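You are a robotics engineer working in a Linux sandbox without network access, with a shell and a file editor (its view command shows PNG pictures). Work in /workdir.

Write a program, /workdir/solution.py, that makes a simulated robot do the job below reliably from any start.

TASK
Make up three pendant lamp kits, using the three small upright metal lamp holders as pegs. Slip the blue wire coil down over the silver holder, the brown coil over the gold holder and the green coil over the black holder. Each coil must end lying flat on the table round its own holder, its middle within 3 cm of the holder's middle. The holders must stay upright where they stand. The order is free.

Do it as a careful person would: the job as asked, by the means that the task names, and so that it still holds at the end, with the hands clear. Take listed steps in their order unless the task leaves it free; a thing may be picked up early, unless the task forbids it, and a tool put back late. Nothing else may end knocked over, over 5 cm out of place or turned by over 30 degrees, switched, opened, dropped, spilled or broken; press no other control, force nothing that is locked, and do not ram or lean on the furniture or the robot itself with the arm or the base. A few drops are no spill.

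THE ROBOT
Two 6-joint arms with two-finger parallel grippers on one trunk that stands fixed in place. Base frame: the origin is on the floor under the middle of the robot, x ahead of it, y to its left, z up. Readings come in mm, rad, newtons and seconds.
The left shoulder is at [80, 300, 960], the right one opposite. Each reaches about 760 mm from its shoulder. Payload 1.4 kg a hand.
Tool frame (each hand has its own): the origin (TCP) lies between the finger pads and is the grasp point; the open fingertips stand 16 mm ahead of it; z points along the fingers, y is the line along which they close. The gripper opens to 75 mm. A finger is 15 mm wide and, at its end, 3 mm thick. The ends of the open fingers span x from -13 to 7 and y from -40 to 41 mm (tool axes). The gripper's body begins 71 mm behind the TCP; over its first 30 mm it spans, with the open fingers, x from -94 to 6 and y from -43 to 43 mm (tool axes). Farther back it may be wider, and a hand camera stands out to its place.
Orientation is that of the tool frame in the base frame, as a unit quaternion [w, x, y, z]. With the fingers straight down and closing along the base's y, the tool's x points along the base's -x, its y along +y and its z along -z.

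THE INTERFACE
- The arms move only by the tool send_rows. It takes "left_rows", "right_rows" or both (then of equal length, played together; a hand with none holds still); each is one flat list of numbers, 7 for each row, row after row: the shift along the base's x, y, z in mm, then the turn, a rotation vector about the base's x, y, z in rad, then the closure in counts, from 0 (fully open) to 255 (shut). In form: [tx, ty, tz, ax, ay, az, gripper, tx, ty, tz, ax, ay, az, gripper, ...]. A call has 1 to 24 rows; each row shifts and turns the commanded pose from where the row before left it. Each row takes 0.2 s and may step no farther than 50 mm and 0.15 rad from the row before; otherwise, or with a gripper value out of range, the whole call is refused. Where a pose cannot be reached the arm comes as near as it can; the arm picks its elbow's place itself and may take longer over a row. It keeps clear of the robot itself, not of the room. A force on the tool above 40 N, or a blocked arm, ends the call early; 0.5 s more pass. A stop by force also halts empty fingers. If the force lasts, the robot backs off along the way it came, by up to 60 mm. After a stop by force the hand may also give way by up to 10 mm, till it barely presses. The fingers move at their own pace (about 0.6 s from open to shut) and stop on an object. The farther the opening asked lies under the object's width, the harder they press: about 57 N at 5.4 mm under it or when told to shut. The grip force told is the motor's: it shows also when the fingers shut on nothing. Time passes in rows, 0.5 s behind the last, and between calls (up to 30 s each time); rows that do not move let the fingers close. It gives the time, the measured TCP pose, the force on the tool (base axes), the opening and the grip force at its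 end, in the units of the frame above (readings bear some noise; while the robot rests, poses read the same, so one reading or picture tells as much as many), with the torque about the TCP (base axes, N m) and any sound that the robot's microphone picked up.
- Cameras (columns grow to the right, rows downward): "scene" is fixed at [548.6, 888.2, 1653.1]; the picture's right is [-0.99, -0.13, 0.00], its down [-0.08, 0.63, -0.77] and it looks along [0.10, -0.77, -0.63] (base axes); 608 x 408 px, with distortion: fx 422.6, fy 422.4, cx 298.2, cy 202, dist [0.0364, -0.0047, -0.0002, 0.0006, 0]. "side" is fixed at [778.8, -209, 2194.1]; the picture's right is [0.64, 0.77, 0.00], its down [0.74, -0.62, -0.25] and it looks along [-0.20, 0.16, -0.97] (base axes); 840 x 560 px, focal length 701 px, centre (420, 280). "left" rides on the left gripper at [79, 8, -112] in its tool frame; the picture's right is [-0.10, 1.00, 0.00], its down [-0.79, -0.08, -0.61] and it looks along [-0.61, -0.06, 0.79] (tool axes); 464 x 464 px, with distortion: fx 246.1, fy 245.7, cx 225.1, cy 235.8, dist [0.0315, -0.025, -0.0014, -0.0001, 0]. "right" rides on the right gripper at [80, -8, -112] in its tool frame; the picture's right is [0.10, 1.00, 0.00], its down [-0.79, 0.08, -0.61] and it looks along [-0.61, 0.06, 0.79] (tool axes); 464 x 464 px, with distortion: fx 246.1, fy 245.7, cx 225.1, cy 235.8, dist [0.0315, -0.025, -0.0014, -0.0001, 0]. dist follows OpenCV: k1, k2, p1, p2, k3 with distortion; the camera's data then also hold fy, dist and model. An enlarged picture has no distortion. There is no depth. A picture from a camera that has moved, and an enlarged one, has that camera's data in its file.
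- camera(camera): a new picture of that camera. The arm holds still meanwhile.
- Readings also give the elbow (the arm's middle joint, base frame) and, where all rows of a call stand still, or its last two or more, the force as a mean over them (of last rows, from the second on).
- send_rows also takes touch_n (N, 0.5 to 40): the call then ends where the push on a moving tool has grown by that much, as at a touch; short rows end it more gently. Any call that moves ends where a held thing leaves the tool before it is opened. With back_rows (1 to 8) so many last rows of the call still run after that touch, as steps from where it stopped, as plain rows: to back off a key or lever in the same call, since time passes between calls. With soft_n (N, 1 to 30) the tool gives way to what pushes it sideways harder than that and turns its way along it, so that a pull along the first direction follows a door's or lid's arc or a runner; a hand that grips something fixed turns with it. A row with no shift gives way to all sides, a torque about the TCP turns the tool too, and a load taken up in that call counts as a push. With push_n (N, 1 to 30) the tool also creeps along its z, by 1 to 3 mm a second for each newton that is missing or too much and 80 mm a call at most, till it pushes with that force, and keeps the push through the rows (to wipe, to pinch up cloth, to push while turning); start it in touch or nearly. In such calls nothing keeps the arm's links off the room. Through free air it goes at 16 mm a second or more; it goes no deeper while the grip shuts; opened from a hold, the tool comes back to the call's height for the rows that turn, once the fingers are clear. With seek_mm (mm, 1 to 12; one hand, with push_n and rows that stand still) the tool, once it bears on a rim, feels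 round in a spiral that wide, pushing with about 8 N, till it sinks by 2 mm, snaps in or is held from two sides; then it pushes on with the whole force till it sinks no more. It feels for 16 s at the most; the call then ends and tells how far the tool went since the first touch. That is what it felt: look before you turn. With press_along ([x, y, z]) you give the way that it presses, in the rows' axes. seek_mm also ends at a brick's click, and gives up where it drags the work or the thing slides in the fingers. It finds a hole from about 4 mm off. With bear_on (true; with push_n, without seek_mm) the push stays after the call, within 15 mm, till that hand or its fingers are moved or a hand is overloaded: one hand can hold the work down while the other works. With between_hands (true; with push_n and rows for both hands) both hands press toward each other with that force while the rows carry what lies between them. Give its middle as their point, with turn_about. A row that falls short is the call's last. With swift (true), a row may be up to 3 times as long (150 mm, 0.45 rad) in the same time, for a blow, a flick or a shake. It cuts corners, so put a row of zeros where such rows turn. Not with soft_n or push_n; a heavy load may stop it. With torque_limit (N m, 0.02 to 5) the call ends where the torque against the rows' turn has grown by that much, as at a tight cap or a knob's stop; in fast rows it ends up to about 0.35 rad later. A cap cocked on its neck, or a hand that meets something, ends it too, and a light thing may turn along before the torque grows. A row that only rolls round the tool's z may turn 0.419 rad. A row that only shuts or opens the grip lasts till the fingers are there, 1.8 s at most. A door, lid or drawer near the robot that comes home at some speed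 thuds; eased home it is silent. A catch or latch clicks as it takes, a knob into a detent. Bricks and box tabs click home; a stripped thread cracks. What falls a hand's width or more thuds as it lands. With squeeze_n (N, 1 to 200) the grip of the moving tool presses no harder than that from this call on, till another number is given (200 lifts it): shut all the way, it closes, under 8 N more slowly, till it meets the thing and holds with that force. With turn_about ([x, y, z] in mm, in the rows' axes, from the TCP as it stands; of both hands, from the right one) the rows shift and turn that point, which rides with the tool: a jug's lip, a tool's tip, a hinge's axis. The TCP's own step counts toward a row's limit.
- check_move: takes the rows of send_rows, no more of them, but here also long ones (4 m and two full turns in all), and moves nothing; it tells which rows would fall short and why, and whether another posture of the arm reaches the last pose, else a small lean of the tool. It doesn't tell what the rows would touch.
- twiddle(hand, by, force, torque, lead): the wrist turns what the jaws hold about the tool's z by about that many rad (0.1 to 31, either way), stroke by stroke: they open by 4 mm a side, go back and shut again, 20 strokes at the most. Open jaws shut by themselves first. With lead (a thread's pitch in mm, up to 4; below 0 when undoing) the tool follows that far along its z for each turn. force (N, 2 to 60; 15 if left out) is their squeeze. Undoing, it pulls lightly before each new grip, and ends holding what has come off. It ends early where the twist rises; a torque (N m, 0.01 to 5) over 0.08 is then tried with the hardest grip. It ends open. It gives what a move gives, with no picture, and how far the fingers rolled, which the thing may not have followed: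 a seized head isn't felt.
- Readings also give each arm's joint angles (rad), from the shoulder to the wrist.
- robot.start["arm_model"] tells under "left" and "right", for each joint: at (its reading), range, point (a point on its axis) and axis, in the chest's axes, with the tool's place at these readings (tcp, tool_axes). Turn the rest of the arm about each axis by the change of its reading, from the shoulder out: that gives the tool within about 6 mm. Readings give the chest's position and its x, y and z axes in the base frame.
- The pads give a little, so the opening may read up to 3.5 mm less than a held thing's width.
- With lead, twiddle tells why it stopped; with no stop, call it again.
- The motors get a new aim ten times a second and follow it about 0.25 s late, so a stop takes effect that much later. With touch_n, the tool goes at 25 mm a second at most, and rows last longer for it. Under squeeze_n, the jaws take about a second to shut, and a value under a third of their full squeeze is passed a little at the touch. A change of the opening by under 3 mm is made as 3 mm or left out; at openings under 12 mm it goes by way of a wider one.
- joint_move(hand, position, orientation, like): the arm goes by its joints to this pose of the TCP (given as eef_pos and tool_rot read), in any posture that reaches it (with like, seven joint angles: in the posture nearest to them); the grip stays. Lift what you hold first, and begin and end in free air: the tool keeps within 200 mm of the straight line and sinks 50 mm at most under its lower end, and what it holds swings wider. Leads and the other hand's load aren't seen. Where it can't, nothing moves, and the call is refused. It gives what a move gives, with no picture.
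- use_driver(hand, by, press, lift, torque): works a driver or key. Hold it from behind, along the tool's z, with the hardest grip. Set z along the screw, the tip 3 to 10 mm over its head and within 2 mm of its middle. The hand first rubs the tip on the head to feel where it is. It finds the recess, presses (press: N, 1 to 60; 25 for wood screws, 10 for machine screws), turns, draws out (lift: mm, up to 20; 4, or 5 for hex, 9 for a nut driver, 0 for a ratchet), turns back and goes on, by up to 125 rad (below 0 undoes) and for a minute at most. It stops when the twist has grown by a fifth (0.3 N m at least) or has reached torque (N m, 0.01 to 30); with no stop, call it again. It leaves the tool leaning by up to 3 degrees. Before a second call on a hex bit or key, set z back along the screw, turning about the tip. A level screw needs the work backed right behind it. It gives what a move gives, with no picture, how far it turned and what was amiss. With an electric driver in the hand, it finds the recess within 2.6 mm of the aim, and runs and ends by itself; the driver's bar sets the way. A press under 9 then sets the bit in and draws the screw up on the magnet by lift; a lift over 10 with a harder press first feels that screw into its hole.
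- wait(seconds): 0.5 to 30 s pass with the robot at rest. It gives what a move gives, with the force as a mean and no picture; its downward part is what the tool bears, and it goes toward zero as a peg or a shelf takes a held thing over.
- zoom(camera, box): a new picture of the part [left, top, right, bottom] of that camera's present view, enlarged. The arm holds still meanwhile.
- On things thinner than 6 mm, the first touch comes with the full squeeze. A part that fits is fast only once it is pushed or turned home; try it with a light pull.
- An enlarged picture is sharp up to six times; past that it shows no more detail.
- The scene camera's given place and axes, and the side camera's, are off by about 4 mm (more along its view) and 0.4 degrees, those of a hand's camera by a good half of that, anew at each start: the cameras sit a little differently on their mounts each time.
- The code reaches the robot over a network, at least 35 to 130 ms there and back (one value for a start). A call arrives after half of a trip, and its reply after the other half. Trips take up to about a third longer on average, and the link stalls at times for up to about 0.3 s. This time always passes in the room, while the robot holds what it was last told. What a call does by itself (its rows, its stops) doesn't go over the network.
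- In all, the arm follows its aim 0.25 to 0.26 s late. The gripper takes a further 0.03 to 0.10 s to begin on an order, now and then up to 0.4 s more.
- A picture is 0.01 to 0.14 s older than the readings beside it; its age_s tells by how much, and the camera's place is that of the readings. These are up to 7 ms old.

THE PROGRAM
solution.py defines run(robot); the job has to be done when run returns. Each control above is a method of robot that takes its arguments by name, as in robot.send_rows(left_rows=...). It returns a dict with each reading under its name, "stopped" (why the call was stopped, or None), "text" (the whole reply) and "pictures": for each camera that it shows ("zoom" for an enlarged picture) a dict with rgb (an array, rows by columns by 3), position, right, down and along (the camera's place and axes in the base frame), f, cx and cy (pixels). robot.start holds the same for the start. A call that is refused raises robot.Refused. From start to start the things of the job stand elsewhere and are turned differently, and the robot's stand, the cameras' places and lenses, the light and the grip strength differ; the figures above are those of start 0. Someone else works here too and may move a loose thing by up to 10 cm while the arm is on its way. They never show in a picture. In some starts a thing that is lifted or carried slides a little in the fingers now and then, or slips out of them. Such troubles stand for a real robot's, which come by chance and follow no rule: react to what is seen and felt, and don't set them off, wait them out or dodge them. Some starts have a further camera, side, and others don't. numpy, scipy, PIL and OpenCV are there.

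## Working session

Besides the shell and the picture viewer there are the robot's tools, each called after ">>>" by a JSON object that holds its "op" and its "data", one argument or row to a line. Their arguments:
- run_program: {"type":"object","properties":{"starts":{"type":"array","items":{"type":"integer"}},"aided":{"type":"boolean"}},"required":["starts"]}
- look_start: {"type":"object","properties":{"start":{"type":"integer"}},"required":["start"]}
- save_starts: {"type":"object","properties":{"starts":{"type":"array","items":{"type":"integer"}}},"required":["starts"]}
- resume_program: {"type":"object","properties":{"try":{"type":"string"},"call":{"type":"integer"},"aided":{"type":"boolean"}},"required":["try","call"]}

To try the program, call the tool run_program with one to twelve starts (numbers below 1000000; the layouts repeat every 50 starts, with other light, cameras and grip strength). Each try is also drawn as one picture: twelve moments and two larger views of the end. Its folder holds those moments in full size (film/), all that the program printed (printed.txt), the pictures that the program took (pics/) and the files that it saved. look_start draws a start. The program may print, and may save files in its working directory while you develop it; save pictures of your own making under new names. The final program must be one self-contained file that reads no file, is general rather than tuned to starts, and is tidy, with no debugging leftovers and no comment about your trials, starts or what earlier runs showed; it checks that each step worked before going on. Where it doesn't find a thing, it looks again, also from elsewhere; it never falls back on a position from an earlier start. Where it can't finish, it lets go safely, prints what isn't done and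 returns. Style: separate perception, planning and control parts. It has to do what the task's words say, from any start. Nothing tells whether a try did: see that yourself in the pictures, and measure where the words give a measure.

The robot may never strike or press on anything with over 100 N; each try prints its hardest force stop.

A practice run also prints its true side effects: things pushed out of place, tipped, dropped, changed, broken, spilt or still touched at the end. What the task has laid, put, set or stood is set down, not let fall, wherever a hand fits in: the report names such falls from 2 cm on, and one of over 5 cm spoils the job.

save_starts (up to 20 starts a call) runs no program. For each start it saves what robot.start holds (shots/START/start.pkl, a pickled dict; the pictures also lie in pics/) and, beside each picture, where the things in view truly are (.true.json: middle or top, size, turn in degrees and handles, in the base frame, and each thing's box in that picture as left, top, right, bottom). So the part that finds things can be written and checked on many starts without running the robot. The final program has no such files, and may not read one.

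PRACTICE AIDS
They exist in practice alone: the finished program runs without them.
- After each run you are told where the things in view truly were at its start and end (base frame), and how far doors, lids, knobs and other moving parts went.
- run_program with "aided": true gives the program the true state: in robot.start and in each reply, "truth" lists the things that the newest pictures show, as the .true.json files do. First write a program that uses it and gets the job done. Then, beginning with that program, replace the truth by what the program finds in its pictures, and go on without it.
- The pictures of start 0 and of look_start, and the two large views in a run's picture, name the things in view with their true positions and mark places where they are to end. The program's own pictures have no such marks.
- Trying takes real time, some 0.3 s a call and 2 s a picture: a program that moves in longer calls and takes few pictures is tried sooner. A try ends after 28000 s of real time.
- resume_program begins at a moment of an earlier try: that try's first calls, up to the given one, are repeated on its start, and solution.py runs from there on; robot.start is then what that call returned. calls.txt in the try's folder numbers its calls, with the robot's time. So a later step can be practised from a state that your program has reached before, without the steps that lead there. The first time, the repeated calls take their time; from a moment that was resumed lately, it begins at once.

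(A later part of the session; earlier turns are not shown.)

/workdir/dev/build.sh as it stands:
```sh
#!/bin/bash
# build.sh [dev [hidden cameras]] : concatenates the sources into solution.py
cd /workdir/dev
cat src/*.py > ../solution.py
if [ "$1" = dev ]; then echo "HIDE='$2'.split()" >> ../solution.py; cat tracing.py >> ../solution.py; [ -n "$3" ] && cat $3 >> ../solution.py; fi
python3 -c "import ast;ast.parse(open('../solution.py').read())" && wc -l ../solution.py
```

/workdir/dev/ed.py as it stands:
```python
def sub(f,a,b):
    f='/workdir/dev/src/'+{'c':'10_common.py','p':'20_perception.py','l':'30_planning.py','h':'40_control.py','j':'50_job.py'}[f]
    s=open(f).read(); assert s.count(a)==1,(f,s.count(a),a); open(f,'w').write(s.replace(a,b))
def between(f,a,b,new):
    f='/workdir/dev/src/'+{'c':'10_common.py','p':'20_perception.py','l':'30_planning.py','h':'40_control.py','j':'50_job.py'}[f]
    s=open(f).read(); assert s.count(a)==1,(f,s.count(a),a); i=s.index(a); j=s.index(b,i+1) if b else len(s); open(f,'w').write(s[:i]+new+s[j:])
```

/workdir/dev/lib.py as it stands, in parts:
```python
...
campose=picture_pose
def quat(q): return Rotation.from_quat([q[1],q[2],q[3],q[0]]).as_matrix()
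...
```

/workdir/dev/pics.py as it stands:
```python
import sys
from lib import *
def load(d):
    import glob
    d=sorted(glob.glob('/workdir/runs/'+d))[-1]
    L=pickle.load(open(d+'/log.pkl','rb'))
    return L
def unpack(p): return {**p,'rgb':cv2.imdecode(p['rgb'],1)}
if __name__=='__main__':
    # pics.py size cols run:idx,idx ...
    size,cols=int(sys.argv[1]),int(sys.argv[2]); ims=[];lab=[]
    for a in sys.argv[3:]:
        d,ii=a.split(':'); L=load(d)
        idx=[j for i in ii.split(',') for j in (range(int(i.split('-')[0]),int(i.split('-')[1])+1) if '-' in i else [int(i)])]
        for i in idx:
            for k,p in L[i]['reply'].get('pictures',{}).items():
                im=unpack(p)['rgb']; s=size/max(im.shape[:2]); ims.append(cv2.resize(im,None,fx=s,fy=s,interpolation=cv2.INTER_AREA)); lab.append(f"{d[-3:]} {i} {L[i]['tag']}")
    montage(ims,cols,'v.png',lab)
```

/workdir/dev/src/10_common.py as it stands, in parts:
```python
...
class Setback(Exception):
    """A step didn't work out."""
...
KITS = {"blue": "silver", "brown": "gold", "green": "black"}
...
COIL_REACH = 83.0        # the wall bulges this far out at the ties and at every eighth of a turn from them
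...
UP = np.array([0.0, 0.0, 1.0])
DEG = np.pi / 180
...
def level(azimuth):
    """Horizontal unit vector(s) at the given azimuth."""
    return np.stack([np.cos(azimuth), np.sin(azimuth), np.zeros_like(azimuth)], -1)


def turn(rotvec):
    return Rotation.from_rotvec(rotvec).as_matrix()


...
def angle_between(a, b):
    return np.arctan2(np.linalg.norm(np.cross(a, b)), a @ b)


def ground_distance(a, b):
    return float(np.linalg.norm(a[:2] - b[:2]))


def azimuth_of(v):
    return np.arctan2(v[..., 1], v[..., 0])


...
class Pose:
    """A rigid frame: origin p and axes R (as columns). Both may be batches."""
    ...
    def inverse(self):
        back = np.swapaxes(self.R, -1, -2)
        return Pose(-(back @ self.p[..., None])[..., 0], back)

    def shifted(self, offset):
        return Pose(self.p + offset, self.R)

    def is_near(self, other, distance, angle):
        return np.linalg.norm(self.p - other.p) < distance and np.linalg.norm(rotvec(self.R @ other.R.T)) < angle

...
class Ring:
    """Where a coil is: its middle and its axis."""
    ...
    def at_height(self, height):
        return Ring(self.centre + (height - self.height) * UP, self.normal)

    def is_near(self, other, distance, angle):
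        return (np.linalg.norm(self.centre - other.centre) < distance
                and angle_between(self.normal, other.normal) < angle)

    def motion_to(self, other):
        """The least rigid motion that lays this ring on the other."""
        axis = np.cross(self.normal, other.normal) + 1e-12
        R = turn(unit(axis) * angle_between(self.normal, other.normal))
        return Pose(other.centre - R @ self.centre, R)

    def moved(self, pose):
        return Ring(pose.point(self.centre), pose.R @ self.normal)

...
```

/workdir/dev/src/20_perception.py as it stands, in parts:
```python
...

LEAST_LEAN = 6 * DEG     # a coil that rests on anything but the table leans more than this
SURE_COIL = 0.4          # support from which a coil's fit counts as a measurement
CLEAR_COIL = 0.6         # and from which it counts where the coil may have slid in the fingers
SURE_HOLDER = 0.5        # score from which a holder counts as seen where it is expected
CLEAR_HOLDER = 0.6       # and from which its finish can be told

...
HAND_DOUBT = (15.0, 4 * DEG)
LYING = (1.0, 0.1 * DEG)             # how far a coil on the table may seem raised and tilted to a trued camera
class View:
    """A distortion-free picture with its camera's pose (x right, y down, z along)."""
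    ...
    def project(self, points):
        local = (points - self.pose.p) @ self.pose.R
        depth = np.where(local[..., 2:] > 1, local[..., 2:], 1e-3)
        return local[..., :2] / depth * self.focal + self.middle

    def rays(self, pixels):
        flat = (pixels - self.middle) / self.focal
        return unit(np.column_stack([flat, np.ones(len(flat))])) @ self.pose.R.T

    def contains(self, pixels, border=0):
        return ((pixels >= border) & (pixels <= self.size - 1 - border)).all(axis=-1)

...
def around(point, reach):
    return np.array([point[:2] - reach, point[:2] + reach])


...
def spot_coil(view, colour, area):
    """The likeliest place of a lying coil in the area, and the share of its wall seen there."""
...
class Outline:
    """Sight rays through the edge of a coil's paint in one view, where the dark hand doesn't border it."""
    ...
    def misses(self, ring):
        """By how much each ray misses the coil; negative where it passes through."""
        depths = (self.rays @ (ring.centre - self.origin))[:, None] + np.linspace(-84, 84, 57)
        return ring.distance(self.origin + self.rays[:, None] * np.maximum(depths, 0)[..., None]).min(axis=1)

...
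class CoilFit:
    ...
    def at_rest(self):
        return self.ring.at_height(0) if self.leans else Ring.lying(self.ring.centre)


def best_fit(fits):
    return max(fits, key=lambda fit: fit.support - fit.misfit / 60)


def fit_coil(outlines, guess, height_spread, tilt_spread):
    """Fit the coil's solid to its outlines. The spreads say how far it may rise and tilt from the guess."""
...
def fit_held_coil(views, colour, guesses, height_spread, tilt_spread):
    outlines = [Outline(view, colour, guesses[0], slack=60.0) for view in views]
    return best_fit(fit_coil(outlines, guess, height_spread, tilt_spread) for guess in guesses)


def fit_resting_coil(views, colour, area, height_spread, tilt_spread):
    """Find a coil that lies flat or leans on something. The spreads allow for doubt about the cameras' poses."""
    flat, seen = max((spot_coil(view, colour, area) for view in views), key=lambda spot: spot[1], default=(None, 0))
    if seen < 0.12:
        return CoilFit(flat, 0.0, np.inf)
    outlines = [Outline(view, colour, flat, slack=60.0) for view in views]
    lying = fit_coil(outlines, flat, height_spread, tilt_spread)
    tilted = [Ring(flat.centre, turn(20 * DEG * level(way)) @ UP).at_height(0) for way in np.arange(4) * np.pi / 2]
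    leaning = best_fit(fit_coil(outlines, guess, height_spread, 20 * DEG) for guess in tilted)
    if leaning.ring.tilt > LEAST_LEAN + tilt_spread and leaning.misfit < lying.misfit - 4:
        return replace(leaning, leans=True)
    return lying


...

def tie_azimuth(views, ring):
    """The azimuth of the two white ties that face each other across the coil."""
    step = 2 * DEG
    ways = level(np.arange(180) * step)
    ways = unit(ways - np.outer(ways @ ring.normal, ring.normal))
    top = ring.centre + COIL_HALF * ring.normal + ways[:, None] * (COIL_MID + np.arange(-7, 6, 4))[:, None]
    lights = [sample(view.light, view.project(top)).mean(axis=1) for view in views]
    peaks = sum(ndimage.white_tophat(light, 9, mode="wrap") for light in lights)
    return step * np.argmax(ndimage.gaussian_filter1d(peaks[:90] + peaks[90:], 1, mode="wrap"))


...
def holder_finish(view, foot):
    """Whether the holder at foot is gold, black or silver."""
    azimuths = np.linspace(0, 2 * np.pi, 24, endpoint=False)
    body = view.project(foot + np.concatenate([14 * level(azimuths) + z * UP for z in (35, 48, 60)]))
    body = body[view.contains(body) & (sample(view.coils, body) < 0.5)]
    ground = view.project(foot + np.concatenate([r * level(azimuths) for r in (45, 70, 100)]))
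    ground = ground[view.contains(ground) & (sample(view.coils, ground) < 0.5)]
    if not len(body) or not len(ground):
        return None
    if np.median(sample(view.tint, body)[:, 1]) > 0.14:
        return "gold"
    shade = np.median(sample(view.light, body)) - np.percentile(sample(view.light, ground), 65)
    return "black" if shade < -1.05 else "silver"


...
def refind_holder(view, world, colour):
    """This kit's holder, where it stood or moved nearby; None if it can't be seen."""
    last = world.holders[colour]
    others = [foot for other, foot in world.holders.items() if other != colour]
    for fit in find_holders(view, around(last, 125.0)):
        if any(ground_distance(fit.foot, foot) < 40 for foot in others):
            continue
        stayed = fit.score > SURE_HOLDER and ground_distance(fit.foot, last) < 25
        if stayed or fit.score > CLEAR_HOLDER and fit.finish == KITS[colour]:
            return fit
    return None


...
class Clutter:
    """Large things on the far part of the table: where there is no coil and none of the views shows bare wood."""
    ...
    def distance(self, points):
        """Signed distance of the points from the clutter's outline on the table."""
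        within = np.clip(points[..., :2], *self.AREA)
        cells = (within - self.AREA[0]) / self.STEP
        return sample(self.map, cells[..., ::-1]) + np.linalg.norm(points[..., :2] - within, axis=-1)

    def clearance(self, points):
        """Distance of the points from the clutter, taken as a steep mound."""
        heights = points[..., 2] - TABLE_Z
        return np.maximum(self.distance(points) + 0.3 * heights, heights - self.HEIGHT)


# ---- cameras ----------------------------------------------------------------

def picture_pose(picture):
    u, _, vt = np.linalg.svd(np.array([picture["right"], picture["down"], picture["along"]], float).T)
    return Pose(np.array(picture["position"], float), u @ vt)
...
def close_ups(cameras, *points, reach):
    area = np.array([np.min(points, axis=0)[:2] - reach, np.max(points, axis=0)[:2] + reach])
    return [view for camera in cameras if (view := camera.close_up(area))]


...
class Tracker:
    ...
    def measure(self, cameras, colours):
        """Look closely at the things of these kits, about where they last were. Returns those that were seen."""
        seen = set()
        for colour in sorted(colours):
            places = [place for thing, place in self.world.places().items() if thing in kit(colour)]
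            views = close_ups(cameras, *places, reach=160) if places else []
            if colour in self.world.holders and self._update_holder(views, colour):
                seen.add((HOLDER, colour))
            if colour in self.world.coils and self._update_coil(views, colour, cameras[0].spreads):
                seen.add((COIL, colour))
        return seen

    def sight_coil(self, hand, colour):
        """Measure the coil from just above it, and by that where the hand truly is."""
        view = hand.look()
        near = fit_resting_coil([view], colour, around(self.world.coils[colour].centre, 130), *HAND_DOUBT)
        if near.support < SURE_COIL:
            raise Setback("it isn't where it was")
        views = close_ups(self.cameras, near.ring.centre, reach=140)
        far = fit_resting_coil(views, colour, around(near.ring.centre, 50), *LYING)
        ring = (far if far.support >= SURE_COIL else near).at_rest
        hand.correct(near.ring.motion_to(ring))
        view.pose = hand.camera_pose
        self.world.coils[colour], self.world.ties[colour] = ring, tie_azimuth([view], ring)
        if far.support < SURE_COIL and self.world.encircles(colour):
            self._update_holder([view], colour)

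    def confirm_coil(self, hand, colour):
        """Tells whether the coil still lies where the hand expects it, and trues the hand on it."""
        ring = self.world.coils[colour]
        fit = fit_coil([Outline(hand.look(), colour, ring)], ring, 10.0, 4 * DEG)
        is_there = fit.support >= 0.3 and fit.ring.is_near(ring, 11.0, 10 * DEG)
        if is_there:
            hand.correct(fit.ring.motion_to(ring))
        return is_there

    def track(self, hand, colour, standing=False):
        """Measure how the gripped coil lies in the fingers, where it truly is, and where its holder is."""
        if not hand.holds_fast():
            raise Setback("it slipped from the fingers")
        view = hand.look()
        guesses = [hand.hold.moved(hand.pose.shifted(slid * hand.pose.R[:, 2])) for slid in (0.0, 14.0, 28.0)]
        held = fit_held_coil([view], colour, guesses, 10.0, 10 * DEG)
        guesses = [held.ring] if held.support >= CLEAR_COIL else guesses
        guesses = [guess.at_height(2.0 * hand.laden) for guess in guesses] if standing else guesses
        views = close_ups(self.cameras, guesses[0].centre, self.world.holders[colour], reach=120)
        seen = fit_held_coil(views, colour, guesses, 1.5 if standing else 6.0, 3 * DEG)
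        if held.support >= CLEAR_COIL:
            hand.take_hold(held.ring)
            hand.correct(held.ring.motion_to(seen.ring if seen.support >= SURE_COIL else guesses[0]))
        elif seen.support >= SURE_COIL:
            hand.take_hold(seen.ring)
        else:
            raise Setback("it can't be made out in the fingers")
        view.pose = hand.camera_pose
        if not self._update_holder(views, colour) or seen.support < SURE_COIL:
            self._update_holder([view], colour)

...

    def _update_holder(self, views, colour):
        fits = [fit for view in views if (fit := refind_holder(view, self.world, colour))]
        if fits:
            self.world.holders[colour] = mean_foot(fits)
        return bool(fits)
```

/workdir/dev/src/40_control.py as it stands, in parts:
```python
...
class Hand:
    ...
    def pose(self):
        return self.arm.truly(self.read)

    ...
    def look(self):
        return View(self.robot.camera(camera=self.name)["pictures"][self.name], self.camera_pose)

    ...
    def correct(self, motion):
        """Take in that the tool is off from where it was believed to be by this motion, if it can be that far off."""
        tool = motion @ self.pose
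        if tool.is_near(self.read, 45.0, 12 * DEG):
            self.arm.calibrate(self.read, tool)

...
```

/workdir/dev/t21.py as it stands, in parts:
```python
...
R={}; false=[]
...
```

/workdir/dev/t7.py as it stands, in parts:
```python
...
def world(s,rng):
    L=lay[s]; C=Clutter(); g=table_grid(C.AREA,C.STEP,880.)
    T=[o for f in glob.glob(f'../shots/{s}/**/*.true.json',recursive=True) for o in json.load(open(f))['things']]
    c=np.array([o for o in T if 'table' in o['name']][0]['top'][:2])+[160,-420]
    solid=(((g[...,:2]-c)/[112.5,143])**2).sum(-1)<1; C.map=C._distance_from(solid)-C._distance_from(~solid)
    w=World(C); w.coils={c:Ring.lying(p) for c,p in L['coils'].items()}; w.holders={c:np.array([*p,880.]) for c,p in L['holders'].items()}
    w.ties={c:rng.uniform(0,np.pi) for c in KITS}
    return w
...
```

```bash
cd /workdir/dev; cat > /tmp/e.py <<'E'
import sys; sys.path.insert(0,'/workdir/dev')
from ed import *
sub('p','''ring.distance(self.origin + self.rays[:, None] * np.maximum(depths, 0)[..., None]).min(axis=1)''',
'''ring.distance(self.origin + self.rays[:, None] * np.maximum(depths, 50)[..., None]).min(axis=1)''')
between('p','def fit_resting_coil(','def tie_azimuth(','''def fit_resting_coil(views, colour, area, clutter, spreads):
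    """Find a coil that lies flat or leans on something. The spreads allow for doubt about the cameras' poses."""
    flat, seen = max((spot_coil(view, colour, area) for view in views), key=lambda spot: spot[1], default=(None, 0))
    if seen < 0.12:
        return CoilFit(flat, 0.0, np.inf)
    height_spread, tilt_spread = spreads
    outlines = [Outline(view, colour, flat, slack=60.0) for view in views]
    lying = fit_coil(outlines, flat, height_spread, tilt_spread)
    tilted = [Ring(flat.centre, turn(20 * DEG * level(way)) @ UP).at_height(0) for way in np.arange(4) * np.pi / 2]
    leaning = best_fit(fit_coil(outlines, guess, height_spread, 20 * DEG) for guess in [lying.ring, *tilted])
    least = SLIGHT_LEAN if clutter.may_prop(leaning.ring) else CLEAR_LEAN
    if leaning.ring.tilt > least + tilt_spread and leaning.misfit < lying.misfit - 3:
        return replace(leaning, leans=True)
    return lying


''')
sub('p','''LEAST_LEAN = 6 * DEG     # a coil that rests on anything but the table leans more than this
''','''CLEAR_LEAN = 6 * DEG     # a coil that rests on a holder or on another coil leans more than this
SLIGHT_LEAN = 1.6 * DEG  # one that rests on the rim of other things may lean as little as this
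''')
sub('j','LEAST_LEAN','CLEAR_LEAN')
sub('p','''        return np.maximum(self.distance(points) + 0.3 * heights, heights - self.HEIGHT)
''','''        return np.maximum(self.distance(points) + 0.3 * heights, heights - self.HEIGHT)

    def may_prop(self, ring):
        """Whether the ring is near enough to rest on the clutter, and slopes down away from it."""
        here, downhill = self.distance(ring.centre + np.outer([0, 10], level(azimuth_of(ring.normal))))
        return here < COIL_REACH + 15 and downhill > here + 3
''')
between('p','''        stayed = fit.score > SURE_HOLDER''','''    return None


def mean_foot''','''        moved = ground_distance(fit.foot, last)
        if fit.score > (SURE_HOLDER if moved < 6 else CLEAR_HOLDER) and (moved < 25 or fit.finish == KITS[colour]):
            return fit
''')
sub('p','''CLEAR_HOLDER = 0.6       # and from which its finish can be told''','''CLEAR_HOLDER = 0.6       # and from which it counts anywhere else''')
between('p','''        view = hand.look()
        near = fit_resting_coil(''','''    def confirm_coil(''','''        view, clutter, last = hand.look(), self.world.clutter, self.world.coils[colour]
        near = fit_resting_coil([view], colour, around(last.centre, 130), clutter, HAND_DOUBT)
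        if near.support < SURE_COIL:
            raise Setback("it isn't where it was")
        views = close_ups(self.cameras, near.ring.centre, reach=140)
        far = fit_resting_coil(views, colour, around(near.ring.centre, 50), clutter, LYING)
        if far.support >= SURE_COIL:
            ring = far.at_rest
        else:
            ring = last if near.at_rest.is_near(last, 25.0, 10 * DEG) else near.at_rest
        hand.correct(near.ring.motion_to(ring))
        view.pose = hand.camera_pose
        self.world.coils[colour], self.world.ties[colour] = ring, tie_azimuth([view], ring)

''')
between('p','''        view.pose = hand.camera_pose
        if not self._update_holder(views, colour) or''','''    def _update_holder(''','''        self._update_holder(views, colour)

    def _update_coil(self, views, colour, spreads):
        area = around(self.world.coils[colour].centre, 150)
        fit = fit_resting_coil(views, colour, area, self.world.clutter, spreads)
        if fit.support >= SURE_COIL:
            self.world.coils[colour], self.world.ties[colour] = fit.at_rest, tie_azimuth(views, fit.at_rest)
        return fit.support >= SURE_COIL

''')
sub('p','''        view = hand.look()
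        guesses = [hand.hold.moved(hand.pose.shifted(slid * hand.pose.R[:, 2])) for slid in (0.0, 14.0, 28.0)]
        held = fit_held_coil([view], colour,''','''        guesses = [hand.hold.moved(hand.pose.shifted(slid * hand.pose.R[:, 2])) for slid in (0.0, 14.0, 28.0)]
        held = fit_held_coil([hand.look()], colour,''')
E
python3 /tmp/e.py
cat > t23.py <<'E'
from pics import *
import glob
# replay resting fits of the green coil near the hat (fixed cameras), against the truth
for d in sys.argv[1:]:
  for dd in sorted(glob.glob('../runs/'+d)):
    L=load(dd.split('/')[-1]); st=L[0]['reply']
    sv=[e for e in L[:20] if e['tag']=='survey' and e['call']=='zoom']
    s1=next(e['state'] for e in L if e['tag']=='measure')
    clutter=Clutter([View(unpack(e['reply']['pictures']['zoom']),Pose(*s1['cams'][e['kw']['camera']])) for e in sv],[Ring(*r) for r in s1['coils'].values()])
    i=0; done=set()
    while i<len(L):
        e=L[i]
        if e['call']=='zoom' and e['tag'] in('measure','sight_coil') and e['kw']['camera']=='scene':
            es=[e]+([L[i+1]] if i+1<len(L) and L[i+1]['call']=='zoom' and L[i+1]['kw']['camera']=='side' else [])
            views=[View(unpack(x['reply']['pictures']['zoom']),Pose(*x['state']['cams'][x['kw']['camera']])) for x in es]
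            H=e['state']['holders'].get('green')
            tr=[o for x in es for o in x['reply'].get('truth',[]) if o['name']=='wire coil' and H is not None and ground_distance(np.array(o['centre']),H)<45]
            if tr and views[0].contains(views[0].project(np.array(tr[0]['centre'])),150):
                key=(e['tag'],tuple(np.round(tr[0]['centre'])))
                if key not in done:
                    done.add(key); out=[]
                    for vs in ([views,views[:1]] if len(views)>1 else [views]):
                        f=fit_resting_coil(vs,'green',around(np.array(tr[0]['centre']),100),clutter,LYING)
                        if f.support: out.append(f'n{len(vs)} sup {f.support:.2f} leans {f.leans:d} {f.ring.tilt/DEG:.1f} hat {clutter.distance(f.ring.centre):.0f} err {(f.ring.centre-tr[0]["centre"])}')
                    print(dd[-11:],i,e['tag'][:5],'true tilt',tr[0]['tilt'],'z',tr[0]['centre'][2],' | '.join(out),flush=True)
        i+=1
E
time python3 t23.py '009*' '010*'
```

```text
009_start13 166 measu true tilt 0 z 895.0 n2 sup 1.00 leans 0 0.1 hat 74 err [-0.75  3.63  0.05] | n1 sup 0.96 leans 0 0.0 hat 74 err [-0.49  3.75 -0.32]
009_start19 99 measu true tilt 0 z 895.0 n2 sup 1.00 leans 0 0.1 hat 103 err [ 0.15 -1.23  0.92] | n1 sup 0.88 leans 0 0.0 hat 103 err [ 0.14 -0.78 -0.22]
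/009_start2 99 measu true tilt 0 z 895.0 n2 sup 1.00 leans 0 0.0 hat 76 err [-1.86 -2.42  0.55] | n1 sup 0.83 leans 0 0.0 hat 76 err [-1.63 -2.02 -0.29]
/009_start3 169 measu true tilt 0 z 895.0 n2 sup 1.00 leans 0 0.1 hat 113 err [ 8.58 -0.15  0.84] | n1 sup 1.00 leans 0 0.1 hat 112 err [ 8.36 -1.05  0.06]
/009_start6 98 measu true tilt 0 z 895.0 n2 sup 1.00 leans 0 0.0 hat 83 err [0.35 0.66 0.59] | n1 sup 0.92 leans 0 0.0 hat 83 err [ 1.07  1.14 -0.31]
/009_start8 71 measu true tilt 0 z 895.0 n2 sup 1.00 leans 0 0.0 hat 114 err [-0.06  1.8   0.72] | n1 sup 0.96 leans 0 0.0 hat 115 err [-0.08  2.51 -0.21]
010_start55 134 measu true tilt 0 z 895.0 n1 sup 0.92 leans 0 0.0 hat 74 err [-0.56 -3.57 -0.22]
010_start56 153 measu true tilt 0 z 895.0 n1 sup 0.88 leans 0 0.0 hat 85 err [-3.95 -1.13 -0.05]
010_start57 203 measu true tilt 4 z 900.0 n1 sup 0.96 leans 1 4.3 hat 68 err [ 2.75 11.57  0.83]
010_start57 207 sight true tilt 4 z 900.0 n1 sup 0.96 leans 1 4.3 hat 67 err [ 2.67 11.23  0.75]
010_start57 483 measu true tilt 2 z 899.0 n1 sup 0.96 leans 1 2.7 hat 75 err [ 3.09 11.08 -0.64]
010_start57 487 sight true tilt 2 z 899.0 n1 sup 0.96 leans 1 2.7 hat 75 err [ 3.15 11.05 -0.66]
010_start57 524 measu true tilt 0 z 895.0 n1 sup 0.96 leans 0 0.0 hat 77 err [ 3.6  10.05 -0.23]
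010_start59 135 measu true tilt 0 z 895.0 n1 sup 0.88 leans 0 0.0 hat 81 err [ 3.47 -9.47 -0.22]
010_start60 137 measu true tilt 0 z 895.0 n1 sup 0.88 leans 0 0.0 hat 91 err [-5.86  2.08 -0.35]
010_start63 207 measu true tilt 3 z 899.0 n1 sup 0.96 leans 1 3.8 hat 69 err [4.88 5.17 1.06]
010_start63 211 sight true tilt 3 z 899.0 n1 sup 0.88 leans 1 3.6 hat 69 err [5.29 4.98 0.75]
010_start63 239 measu true tilt 0 z 895.0 n1 sup 0.83 leans 0 0.1 hat 81 err [5.79 4.17 0.12]
real	1m5.665s
user	1m4.910s
sys	0m0.473s
```

```bash
cd /workdir/dev; cat > /tmp/e.py <<'E'
import sys; sys.path.insert(0,'/workdir/dev')
from ed import *
between('p','''    def confirm_coil(''','''    def track(''','''    def confirm_coil(self, hand, colour):
        """Tells whether the coil still lies where it was sighted, and trues the hand on it if that sees it well."""
        ring = self.world.coils[colour]
        near = fit_coil([Outline(hand.look(), colour, ring)], ring, 10.0, 4 * DEG)
        if near.support >= 0.3 and near.ring.is_near(ring, 11.0, 10 * DEG):
            hand.correct(near.ring.motion_to(ring))
            return True
        views = close_ups(self.cameras, ring.centre, reach=120)
        far = fit_coil([Outline(view, colour, ring) for view in views], ring, *LYING)
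        return far.support >= SURE_COIL and far.ring.is_near(ring, 5.0, 4 * DEG)

''')
E
python3 /tmp/e.py
cat > t24.py <<'E'
from pics import *
import glob
# replay confirm_coil
for d in sys.argv[1:]:
  for dd in sorted(glob.glob('../runs/'+d)):
    L=load(dd.split('/')[-1]); st=L[0]['reply']; out=[]
    for i,e in enumerate(L):
        if e['call']!='camera' or e['tag']!='confirm_coil': continue
        n=e['kw']['camera']; h=e['state']['hands'][n]; pose=Pose(*h['pose'])
        mount=Pose(np.array(st[n+'_eef_pos']),quat(st[n+'_tool_rot'])).inverse()@campose(st['pictures'][n])
        v=View(unpack(e['reply']['pictures'][n]),pose@mount)
        c=min(e['state']['coils'],key=lambda c:abs(ground_distance(e['state']['coils'][c][0],pose.p)-65)); ring=Ring(*e['state']['coils'][c])
        f=fit_coil([Outline(v,c,ring)],ring,10.,4*DEG)
        out.append(f"{i}{c[:2]} {f.support:.2f} {np.linalg.norm(f.ring.centre-ring.centre):.0f} {angle_between(f.ring.normal,ring.normal)/DEG:.0f}")
    print(dd[-11:],' | '.join(out))
E
python3 t24.py '009*' '010*'
```

```text
009_start13 25bl 0.21 61 12 | 37bl 0.79 2 0 | 80br 0.71 5 1 | 124gr 0.79 4 1
009_start19 25bl 0.88 3 0 | 67gr 0.71 2 1 | 113br 0.75 2 0
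/009_start2 26bl 0.79 2 0 | 68gr 0.71 3 0 | 111br 0.58 2 0 | 132br 0.50 3 1 | 158br 0.42 4 1
/009_start3 26br 0.67 4 2 | 54br 0.67 2 1 | 97bl 0.88 1 0 | 137gr 0.75 3 1
/009_start6 26bl 0.75 2 0 | 67gr 0.88 3 1 | 110br 0.46 2 1
/009_start8 26gr 0.21 72 17 | 40gr 0.75 2 0 | 82bl 0.88 2 0 | 123br 0.50 5 1
010_start55 23bl 0.88 2 0 | 69br 0.67 1 1 | 104gr 0.75 3 0
010_start56 19bl 0.79 2 1 | 70br 0.67 3 1 | 112gr 0.62 2 1
010_start57 19bl 0.75 2 1 | 70br 0.88 2 1 | 166gr 0.92 4 0 | 216gr 0.33 25 2 | 227gr 0.25 85 4 | 239gr 0.46 9 1 | 252gr 0.21 83 7 | 263gr 0.29 16 1 | 273gr 0.50 31 3 | 297gr 0.21 82 7 | 309gr 0.25 89 5 | 320gr 0.33 45 3 | 329gr 0.25 92 5 | 340gr 0.25 93 5 | 350gr 0.25 85 5 | 380gr 0.21 83 8 | 391gr 0.25 92 5 | 404gr 0.46 10 1 | 415gr 0.33 26 2 | 426gr 0.25 84 5 | 438gr 0.42 7 1 | 455gr 0.25 93 8 | 465gr 0.42 5 1 | 496gr 0.29 92 4 | 509gr 0.50 9 1
010_start59 19bl 0.83 2 1 | 68br 0.71 3 1 | 107gr 0.75 2 0
010_start60 32bl 0.71 61 1 | 43bl 0.92 1 0 | 81gr 0.92 1 1 | 102gr 0.83 1 1 | 147br 0.75 1 0
010_start63 24bl 0.38 64 6 | 39bl 0.75 2 1 | 60bl 0.71 2 0 | 102br 0.79 4 2 | 176gr 0.71 5 0 | 218gr 0.50 7 1
```

```bash
cd /workdir/dev; python3 pics.py 400 4 010_start57:216,227,239,496; ./build.sh dev side
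```

```text
1751 ../solution.py
```

View /workdir/dev/v.png

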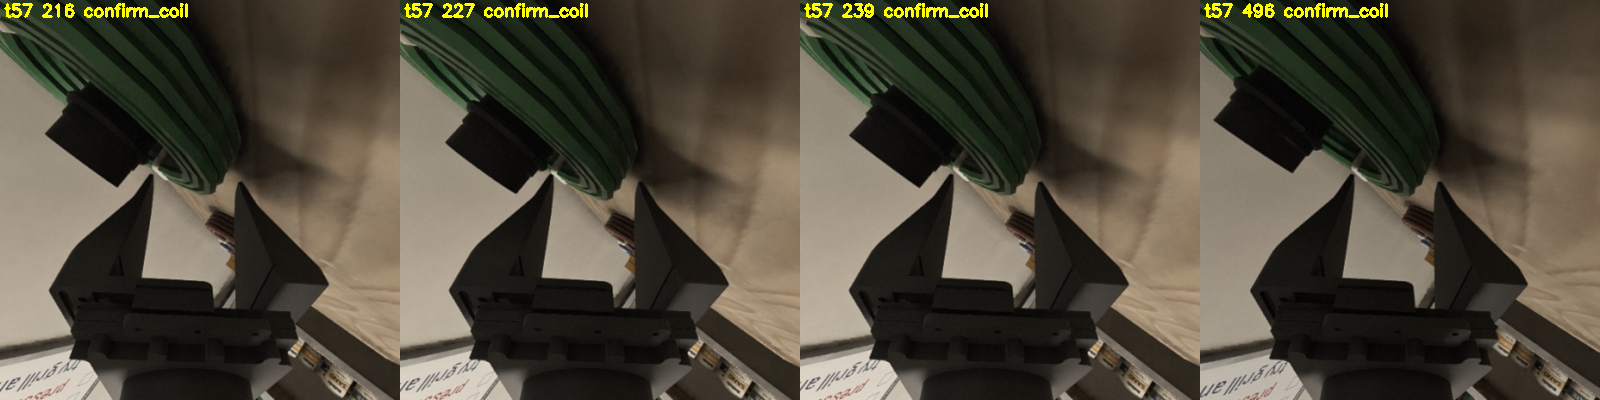

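>>> {"op": "run_program", "data": {
  "starts": [57,63,51,54,58,61,62,64],
  "aided": true
}}

```text
start 57: the program ran to its end; ended at 346 s after 226 calls; force stops 0; side effects: none; picture: runs/011_start57/film.png
truly, at the start (base frame, mm): wire coil middle [466.0, 340.0, 895.0], turned -166.0 degrees; store table top [630.0, -50.0, 880.0], turned -90.0 degrees; wire coil middle [455.0, 98.0, 895.0], turned -118.0 degrees; wire coil middle [496.0, -303.0, 895.0], turned 96.0 degrees
truly, at the end (base frame, mm): wire coil middle [762.0, 256.0, 895.0], turned -163.0 degrees; store table top [630.0, -50.0, 880.0], turned -90.0 degrees; wire coil middle [746.0, 26.0, 895.0], turned -138.0 degrees; wire coil middle [777.0, -249.0, 895.0], turned 88.0 degrees

start 63: the program ran to its end; ended at 255 s after 170 calls; force stops 0; side effects: none; picture: runs/011_start63/film.png
truly, at the start (base frame, mm): wire coil middle [469.0, 215.0, 895.0], turned -80.0 degrees; store table top [630.0, -150.0, 880.0], turned -90.0 degrees; wire coil middle [398.0, -111.0, 895.0], turned -89.0 degrees; wire coil middle [448.0, -418.0, 895.0], turned 164.0 degrees; lamp holder middle [571.0, 74.0, 911.0], turned -180.0 degrees; lamp holder middle [727.0, -374.0, 911.0], turned -180.0 degrees
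truly, at the end (base frame, mm): wire coil middle [577.0, 65.0, 895.0], turned -55.0 degrees; store table top [630.0, -150.0, 880.0], turned -90.0 degrees; wire coil middle [777.0, -99.0, 895.0], turned -59.0 degrees; wire coil middle [753.0, -358.0, 895.0], turned 174.0 degrees
A setback with the brown coil: stopped in row 6 (right hand): the held thing left the tool; the commanded pose is now the measured one.
A setback with the green coil: stopped in row 6 (right hand): the held thing left the tool; the commanded pose is now the measured one.
A setback with the green coil: stopped in row 6 (right hand): the held thing left the tool; the commanded pose is now the measured one.

start 51: the program ran to its end; ended at 338 s after 214 calls; force stops 0; side effects: none; picture: runs/011_start51/film.png
truly, at the start (base frame, mm): wire coil middle [508.0, 239.0, 895.0], turned 0.0 degrees; store table top [680.0, -100.0, 880.0], turned -90.0 degrees; wire coil middle [564.0, 26.0, 895.0], turned -147.0 degrees; wire coil middle [505.0, -320.0, 895.0], turned -21.0 degrees; lamp holder middle [627.0, 225.0, 911.0], turned -180.0 degrees; lamp holder middle [681.0, -362.0, 911.0], turned -180.0 degrees
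truly, at the end (base frame, mm): wire coil middle [630.0, 220.0, 895.0], turned -23.0 degrees; store table top [680.0, -100.0, 880.0], turned -90.0 degrees; wire coil middle [733.0, -128.0, 895.0], turned -71.0 degrees; wire coil middle [667.0, -380.0, 895.0], turned -19.0 degrees; lamp holder middle [627.0, 225.0, 911.0], turned -180.0 degrees
A setback with the green coil: stopped in row 15 (right hand): the held thing left the tool; the commanded pose is now the measured one.
A setback with the green coil: stopped in row 1 (right hand): the held thing left the tool; the commanded pose is now the measured one.
A setback with the brown coil: stopped in row 1 (right hand): the held thing left the tool; the commanded pose is now the measured one.
A setback with the brown coil: it can't be made out in the fingers.
A setback with the brown coil: stopped in row 8 (right hand): the held thing left the tool; the commanded pose is now the measured one.

start 54: the program ran to its end; ended at 259 s after 185 calls; force stops 0; side effects: none; picture: runs/011_start54/film.png
truly, at the start (base frame, mm): wire coil middle [475.0, 300.0, 895.0], turned -172.0 degrees; store table top [680.0, -50.0, 880.0], turned -90.0 degrees; wire coil middle [512.0, -13.0, 895.0], turned -171.0 degrees; wire coil middle [533.0, -256.0, 895.0], turned 109.0 degrees; lamp holder middle [610.0, 278.0, 911.0], turned -180.0 degrees; lamp holder middle [733.0, -230.0, 911.0], turned -180.0 degrees
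truly, at the end (base frame, mm): wire coil middle [624.0, 281.0, 895.0], turned -157.0 degrees; store table top [680.0, -50.0, 880.0], turned -90.0 degrees; wire coil middle [673.0, 7.0, 895.0], turned -130.0 degrees; wire coil middle [744.0, -226.0, 895.0], turned 85.0 degrees; lamp holder middle [610.0, 278.0, 911.0], turned -180.0 degrees
A setback with the brown coil: it slid down in the fingers.

start 58: the program ran to its end; ended at 592 s after 398 calls; force stops 0; side effects: holder was pushed out of place; picture: runs/011_start58/film.png
truly, at the start (base frame, mm): wire coil middle [540.0, 209.0, 895.0], turned 177.0 degrees; store table top [680.0, -50.0, 880.0], turned -90.0 degrees; wire coil middle [543.0, -26.0, 895.0], turned 0.0 degrees; wire coil middle [474.0, -243.0, 895.0], turned 53.0 degrees; lamp holder middle [710.0, -246.0, 911.0], turned -180.0 degrees; lamp holder middle [713.0, 242.0, 911.0], turned -180.0 degrees
truly, at the end (base frame, mm): wire coil middle [721.0, 236.0, 895.0], turned 158.0 degrees; store table top [680.0, -50.0, 880.0], turned -90.0 degrees; wire coil middle [577.0, -145.0, 895.0], turned -45.0 degrees; wire coil middle [724.0, -259.0, 895.0], turned 26.0 degrees
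A setback with the brown coil: stopped in row 7 (right hand): the held thing left the tool; the commanded pose is now the measured one.
A setback with the brown coil: stopped in row 1 (right hand): the arm was blocked; the commanded pose is now the measured one.
A setback with the brown coil: stopped in row 9 (right hand): the arm was blocked; the commanded pose is now the measured one.
A setback with the brown coil: stopped in row 10 (right hand): the held thing left the tool; the commanded pose is now the measured one.
A setback with the brown coil: stopped in row 10 (right hand): the held thing left the tool; the commanded pose is now the measured one.
A setback with the brown coil: stopped in row 13 (right hand): the held thing left the tool; the commanded pose is now the measured one.
Not done: the brown coil does not lie flat round the gold holder.

start 61: the program ran to its end; ended at 201 s after 134 calls; force stops 0; side effects: none; picture: runs/011_start61/film.png
truly, at the start (base frame, mm): wire coil middle [459.0, 277.0, 895.0], turned -33.0 degrees; store table top [680.0, -50.0, 880.0], turned -90.0 degrees; wire coil middle [542.0, -13.0, 895.0], turned 96.0 degrees; wire coil middle [467.0, -275.0, 895.0], turned 112.0 degrees; lamp holder middle [605.0, 270.0, 911.0], turned -180.0 degrees; lamp holder middle [676.0, -241.0, 911.0], turned -180.0 degrees
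truly, at the end (base frame, mm): wire coil middle [618.0, 271.0, 895.0], turned -26.0 degrees; store table top [680.0, -50.0, 880.0], turned -90.0 degrees; wire coil middle [700.0, 30.0, 895.0], turned 126.0 degrees; wire coil middle [695.0, -238.0, 895.0], turned 83.0 degrees; lamp holder middle [605.0, 270.0, 911.0], turned -180.0 degrees

start 62: the program ran to its end; ended at 203 s after 135 calls; force stops 0; side effects: none; picture: runs/011_start62/film.png
truly, at the start (base frame, mm): wire coil middle [462.0, 221.0, 895.0], turned -176.0 degrees; store table top [680.0, -100.0, 880.0], turned -90.0 degrees; wire coil middle [519.0, -54.0, 895.0], turned -61.0 degrees; wire coil middle [532.0, -374.0, 895.0], turned 163.0 degrees; lamp holder middle [599.0, 168.0, 911.0], turned -180.0 degrees; lamp holder middle [696.0, -315.0, 911.0], turned -180.0 degrees
truly, at the end (base frame, mm): wire coil middle [611.0, 163.0, 895.0], turned -170.0 degrees; store table top [680.0, -100.0, 880.0], turned -90.0 degrees; wire coil middle [724.0, -94.0, 895.0], turned -13.0 degrees; wire coil middle [704.0, -317.0, 895.0], turned -167.0 degrees; lamp holder middle [599.0, 168.0, 911.0], turned -180.0 degrees

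start 64: the program ran to its end; ended at 199 s after 137 calls; force stops 0; side effects: none; picture: runs/011_start64/film.png
truly, at the start (base frame, mm): wire coil middle [465.0, 257.0, 895.0], turned 96.0 degrees; store table top [630.0, -50.0, 880.0], turned -90.0 degrees; wire coil middle [497.0, -28.0, 895.0], turned 88.0 degrees; wire coil middle [485.0, -256.0, 895.0], turned 158.0 degrees; lamp holder middle [741.0, -203.0, 911.0], turned -180.0 degrees
truly, at the end (base frame, mm): wire coil middle [765.0, 190.0, 895.0], turned 91.0 degrees; store table top [630.0, -50.0, 880.0], turned -90.0 degrees; wire coil middle [706.0, 21.0, 895.0], turned 55.0 degrees; wire coil middle [743.0, -202.0, 895.0], turned 157.0 degrees
```

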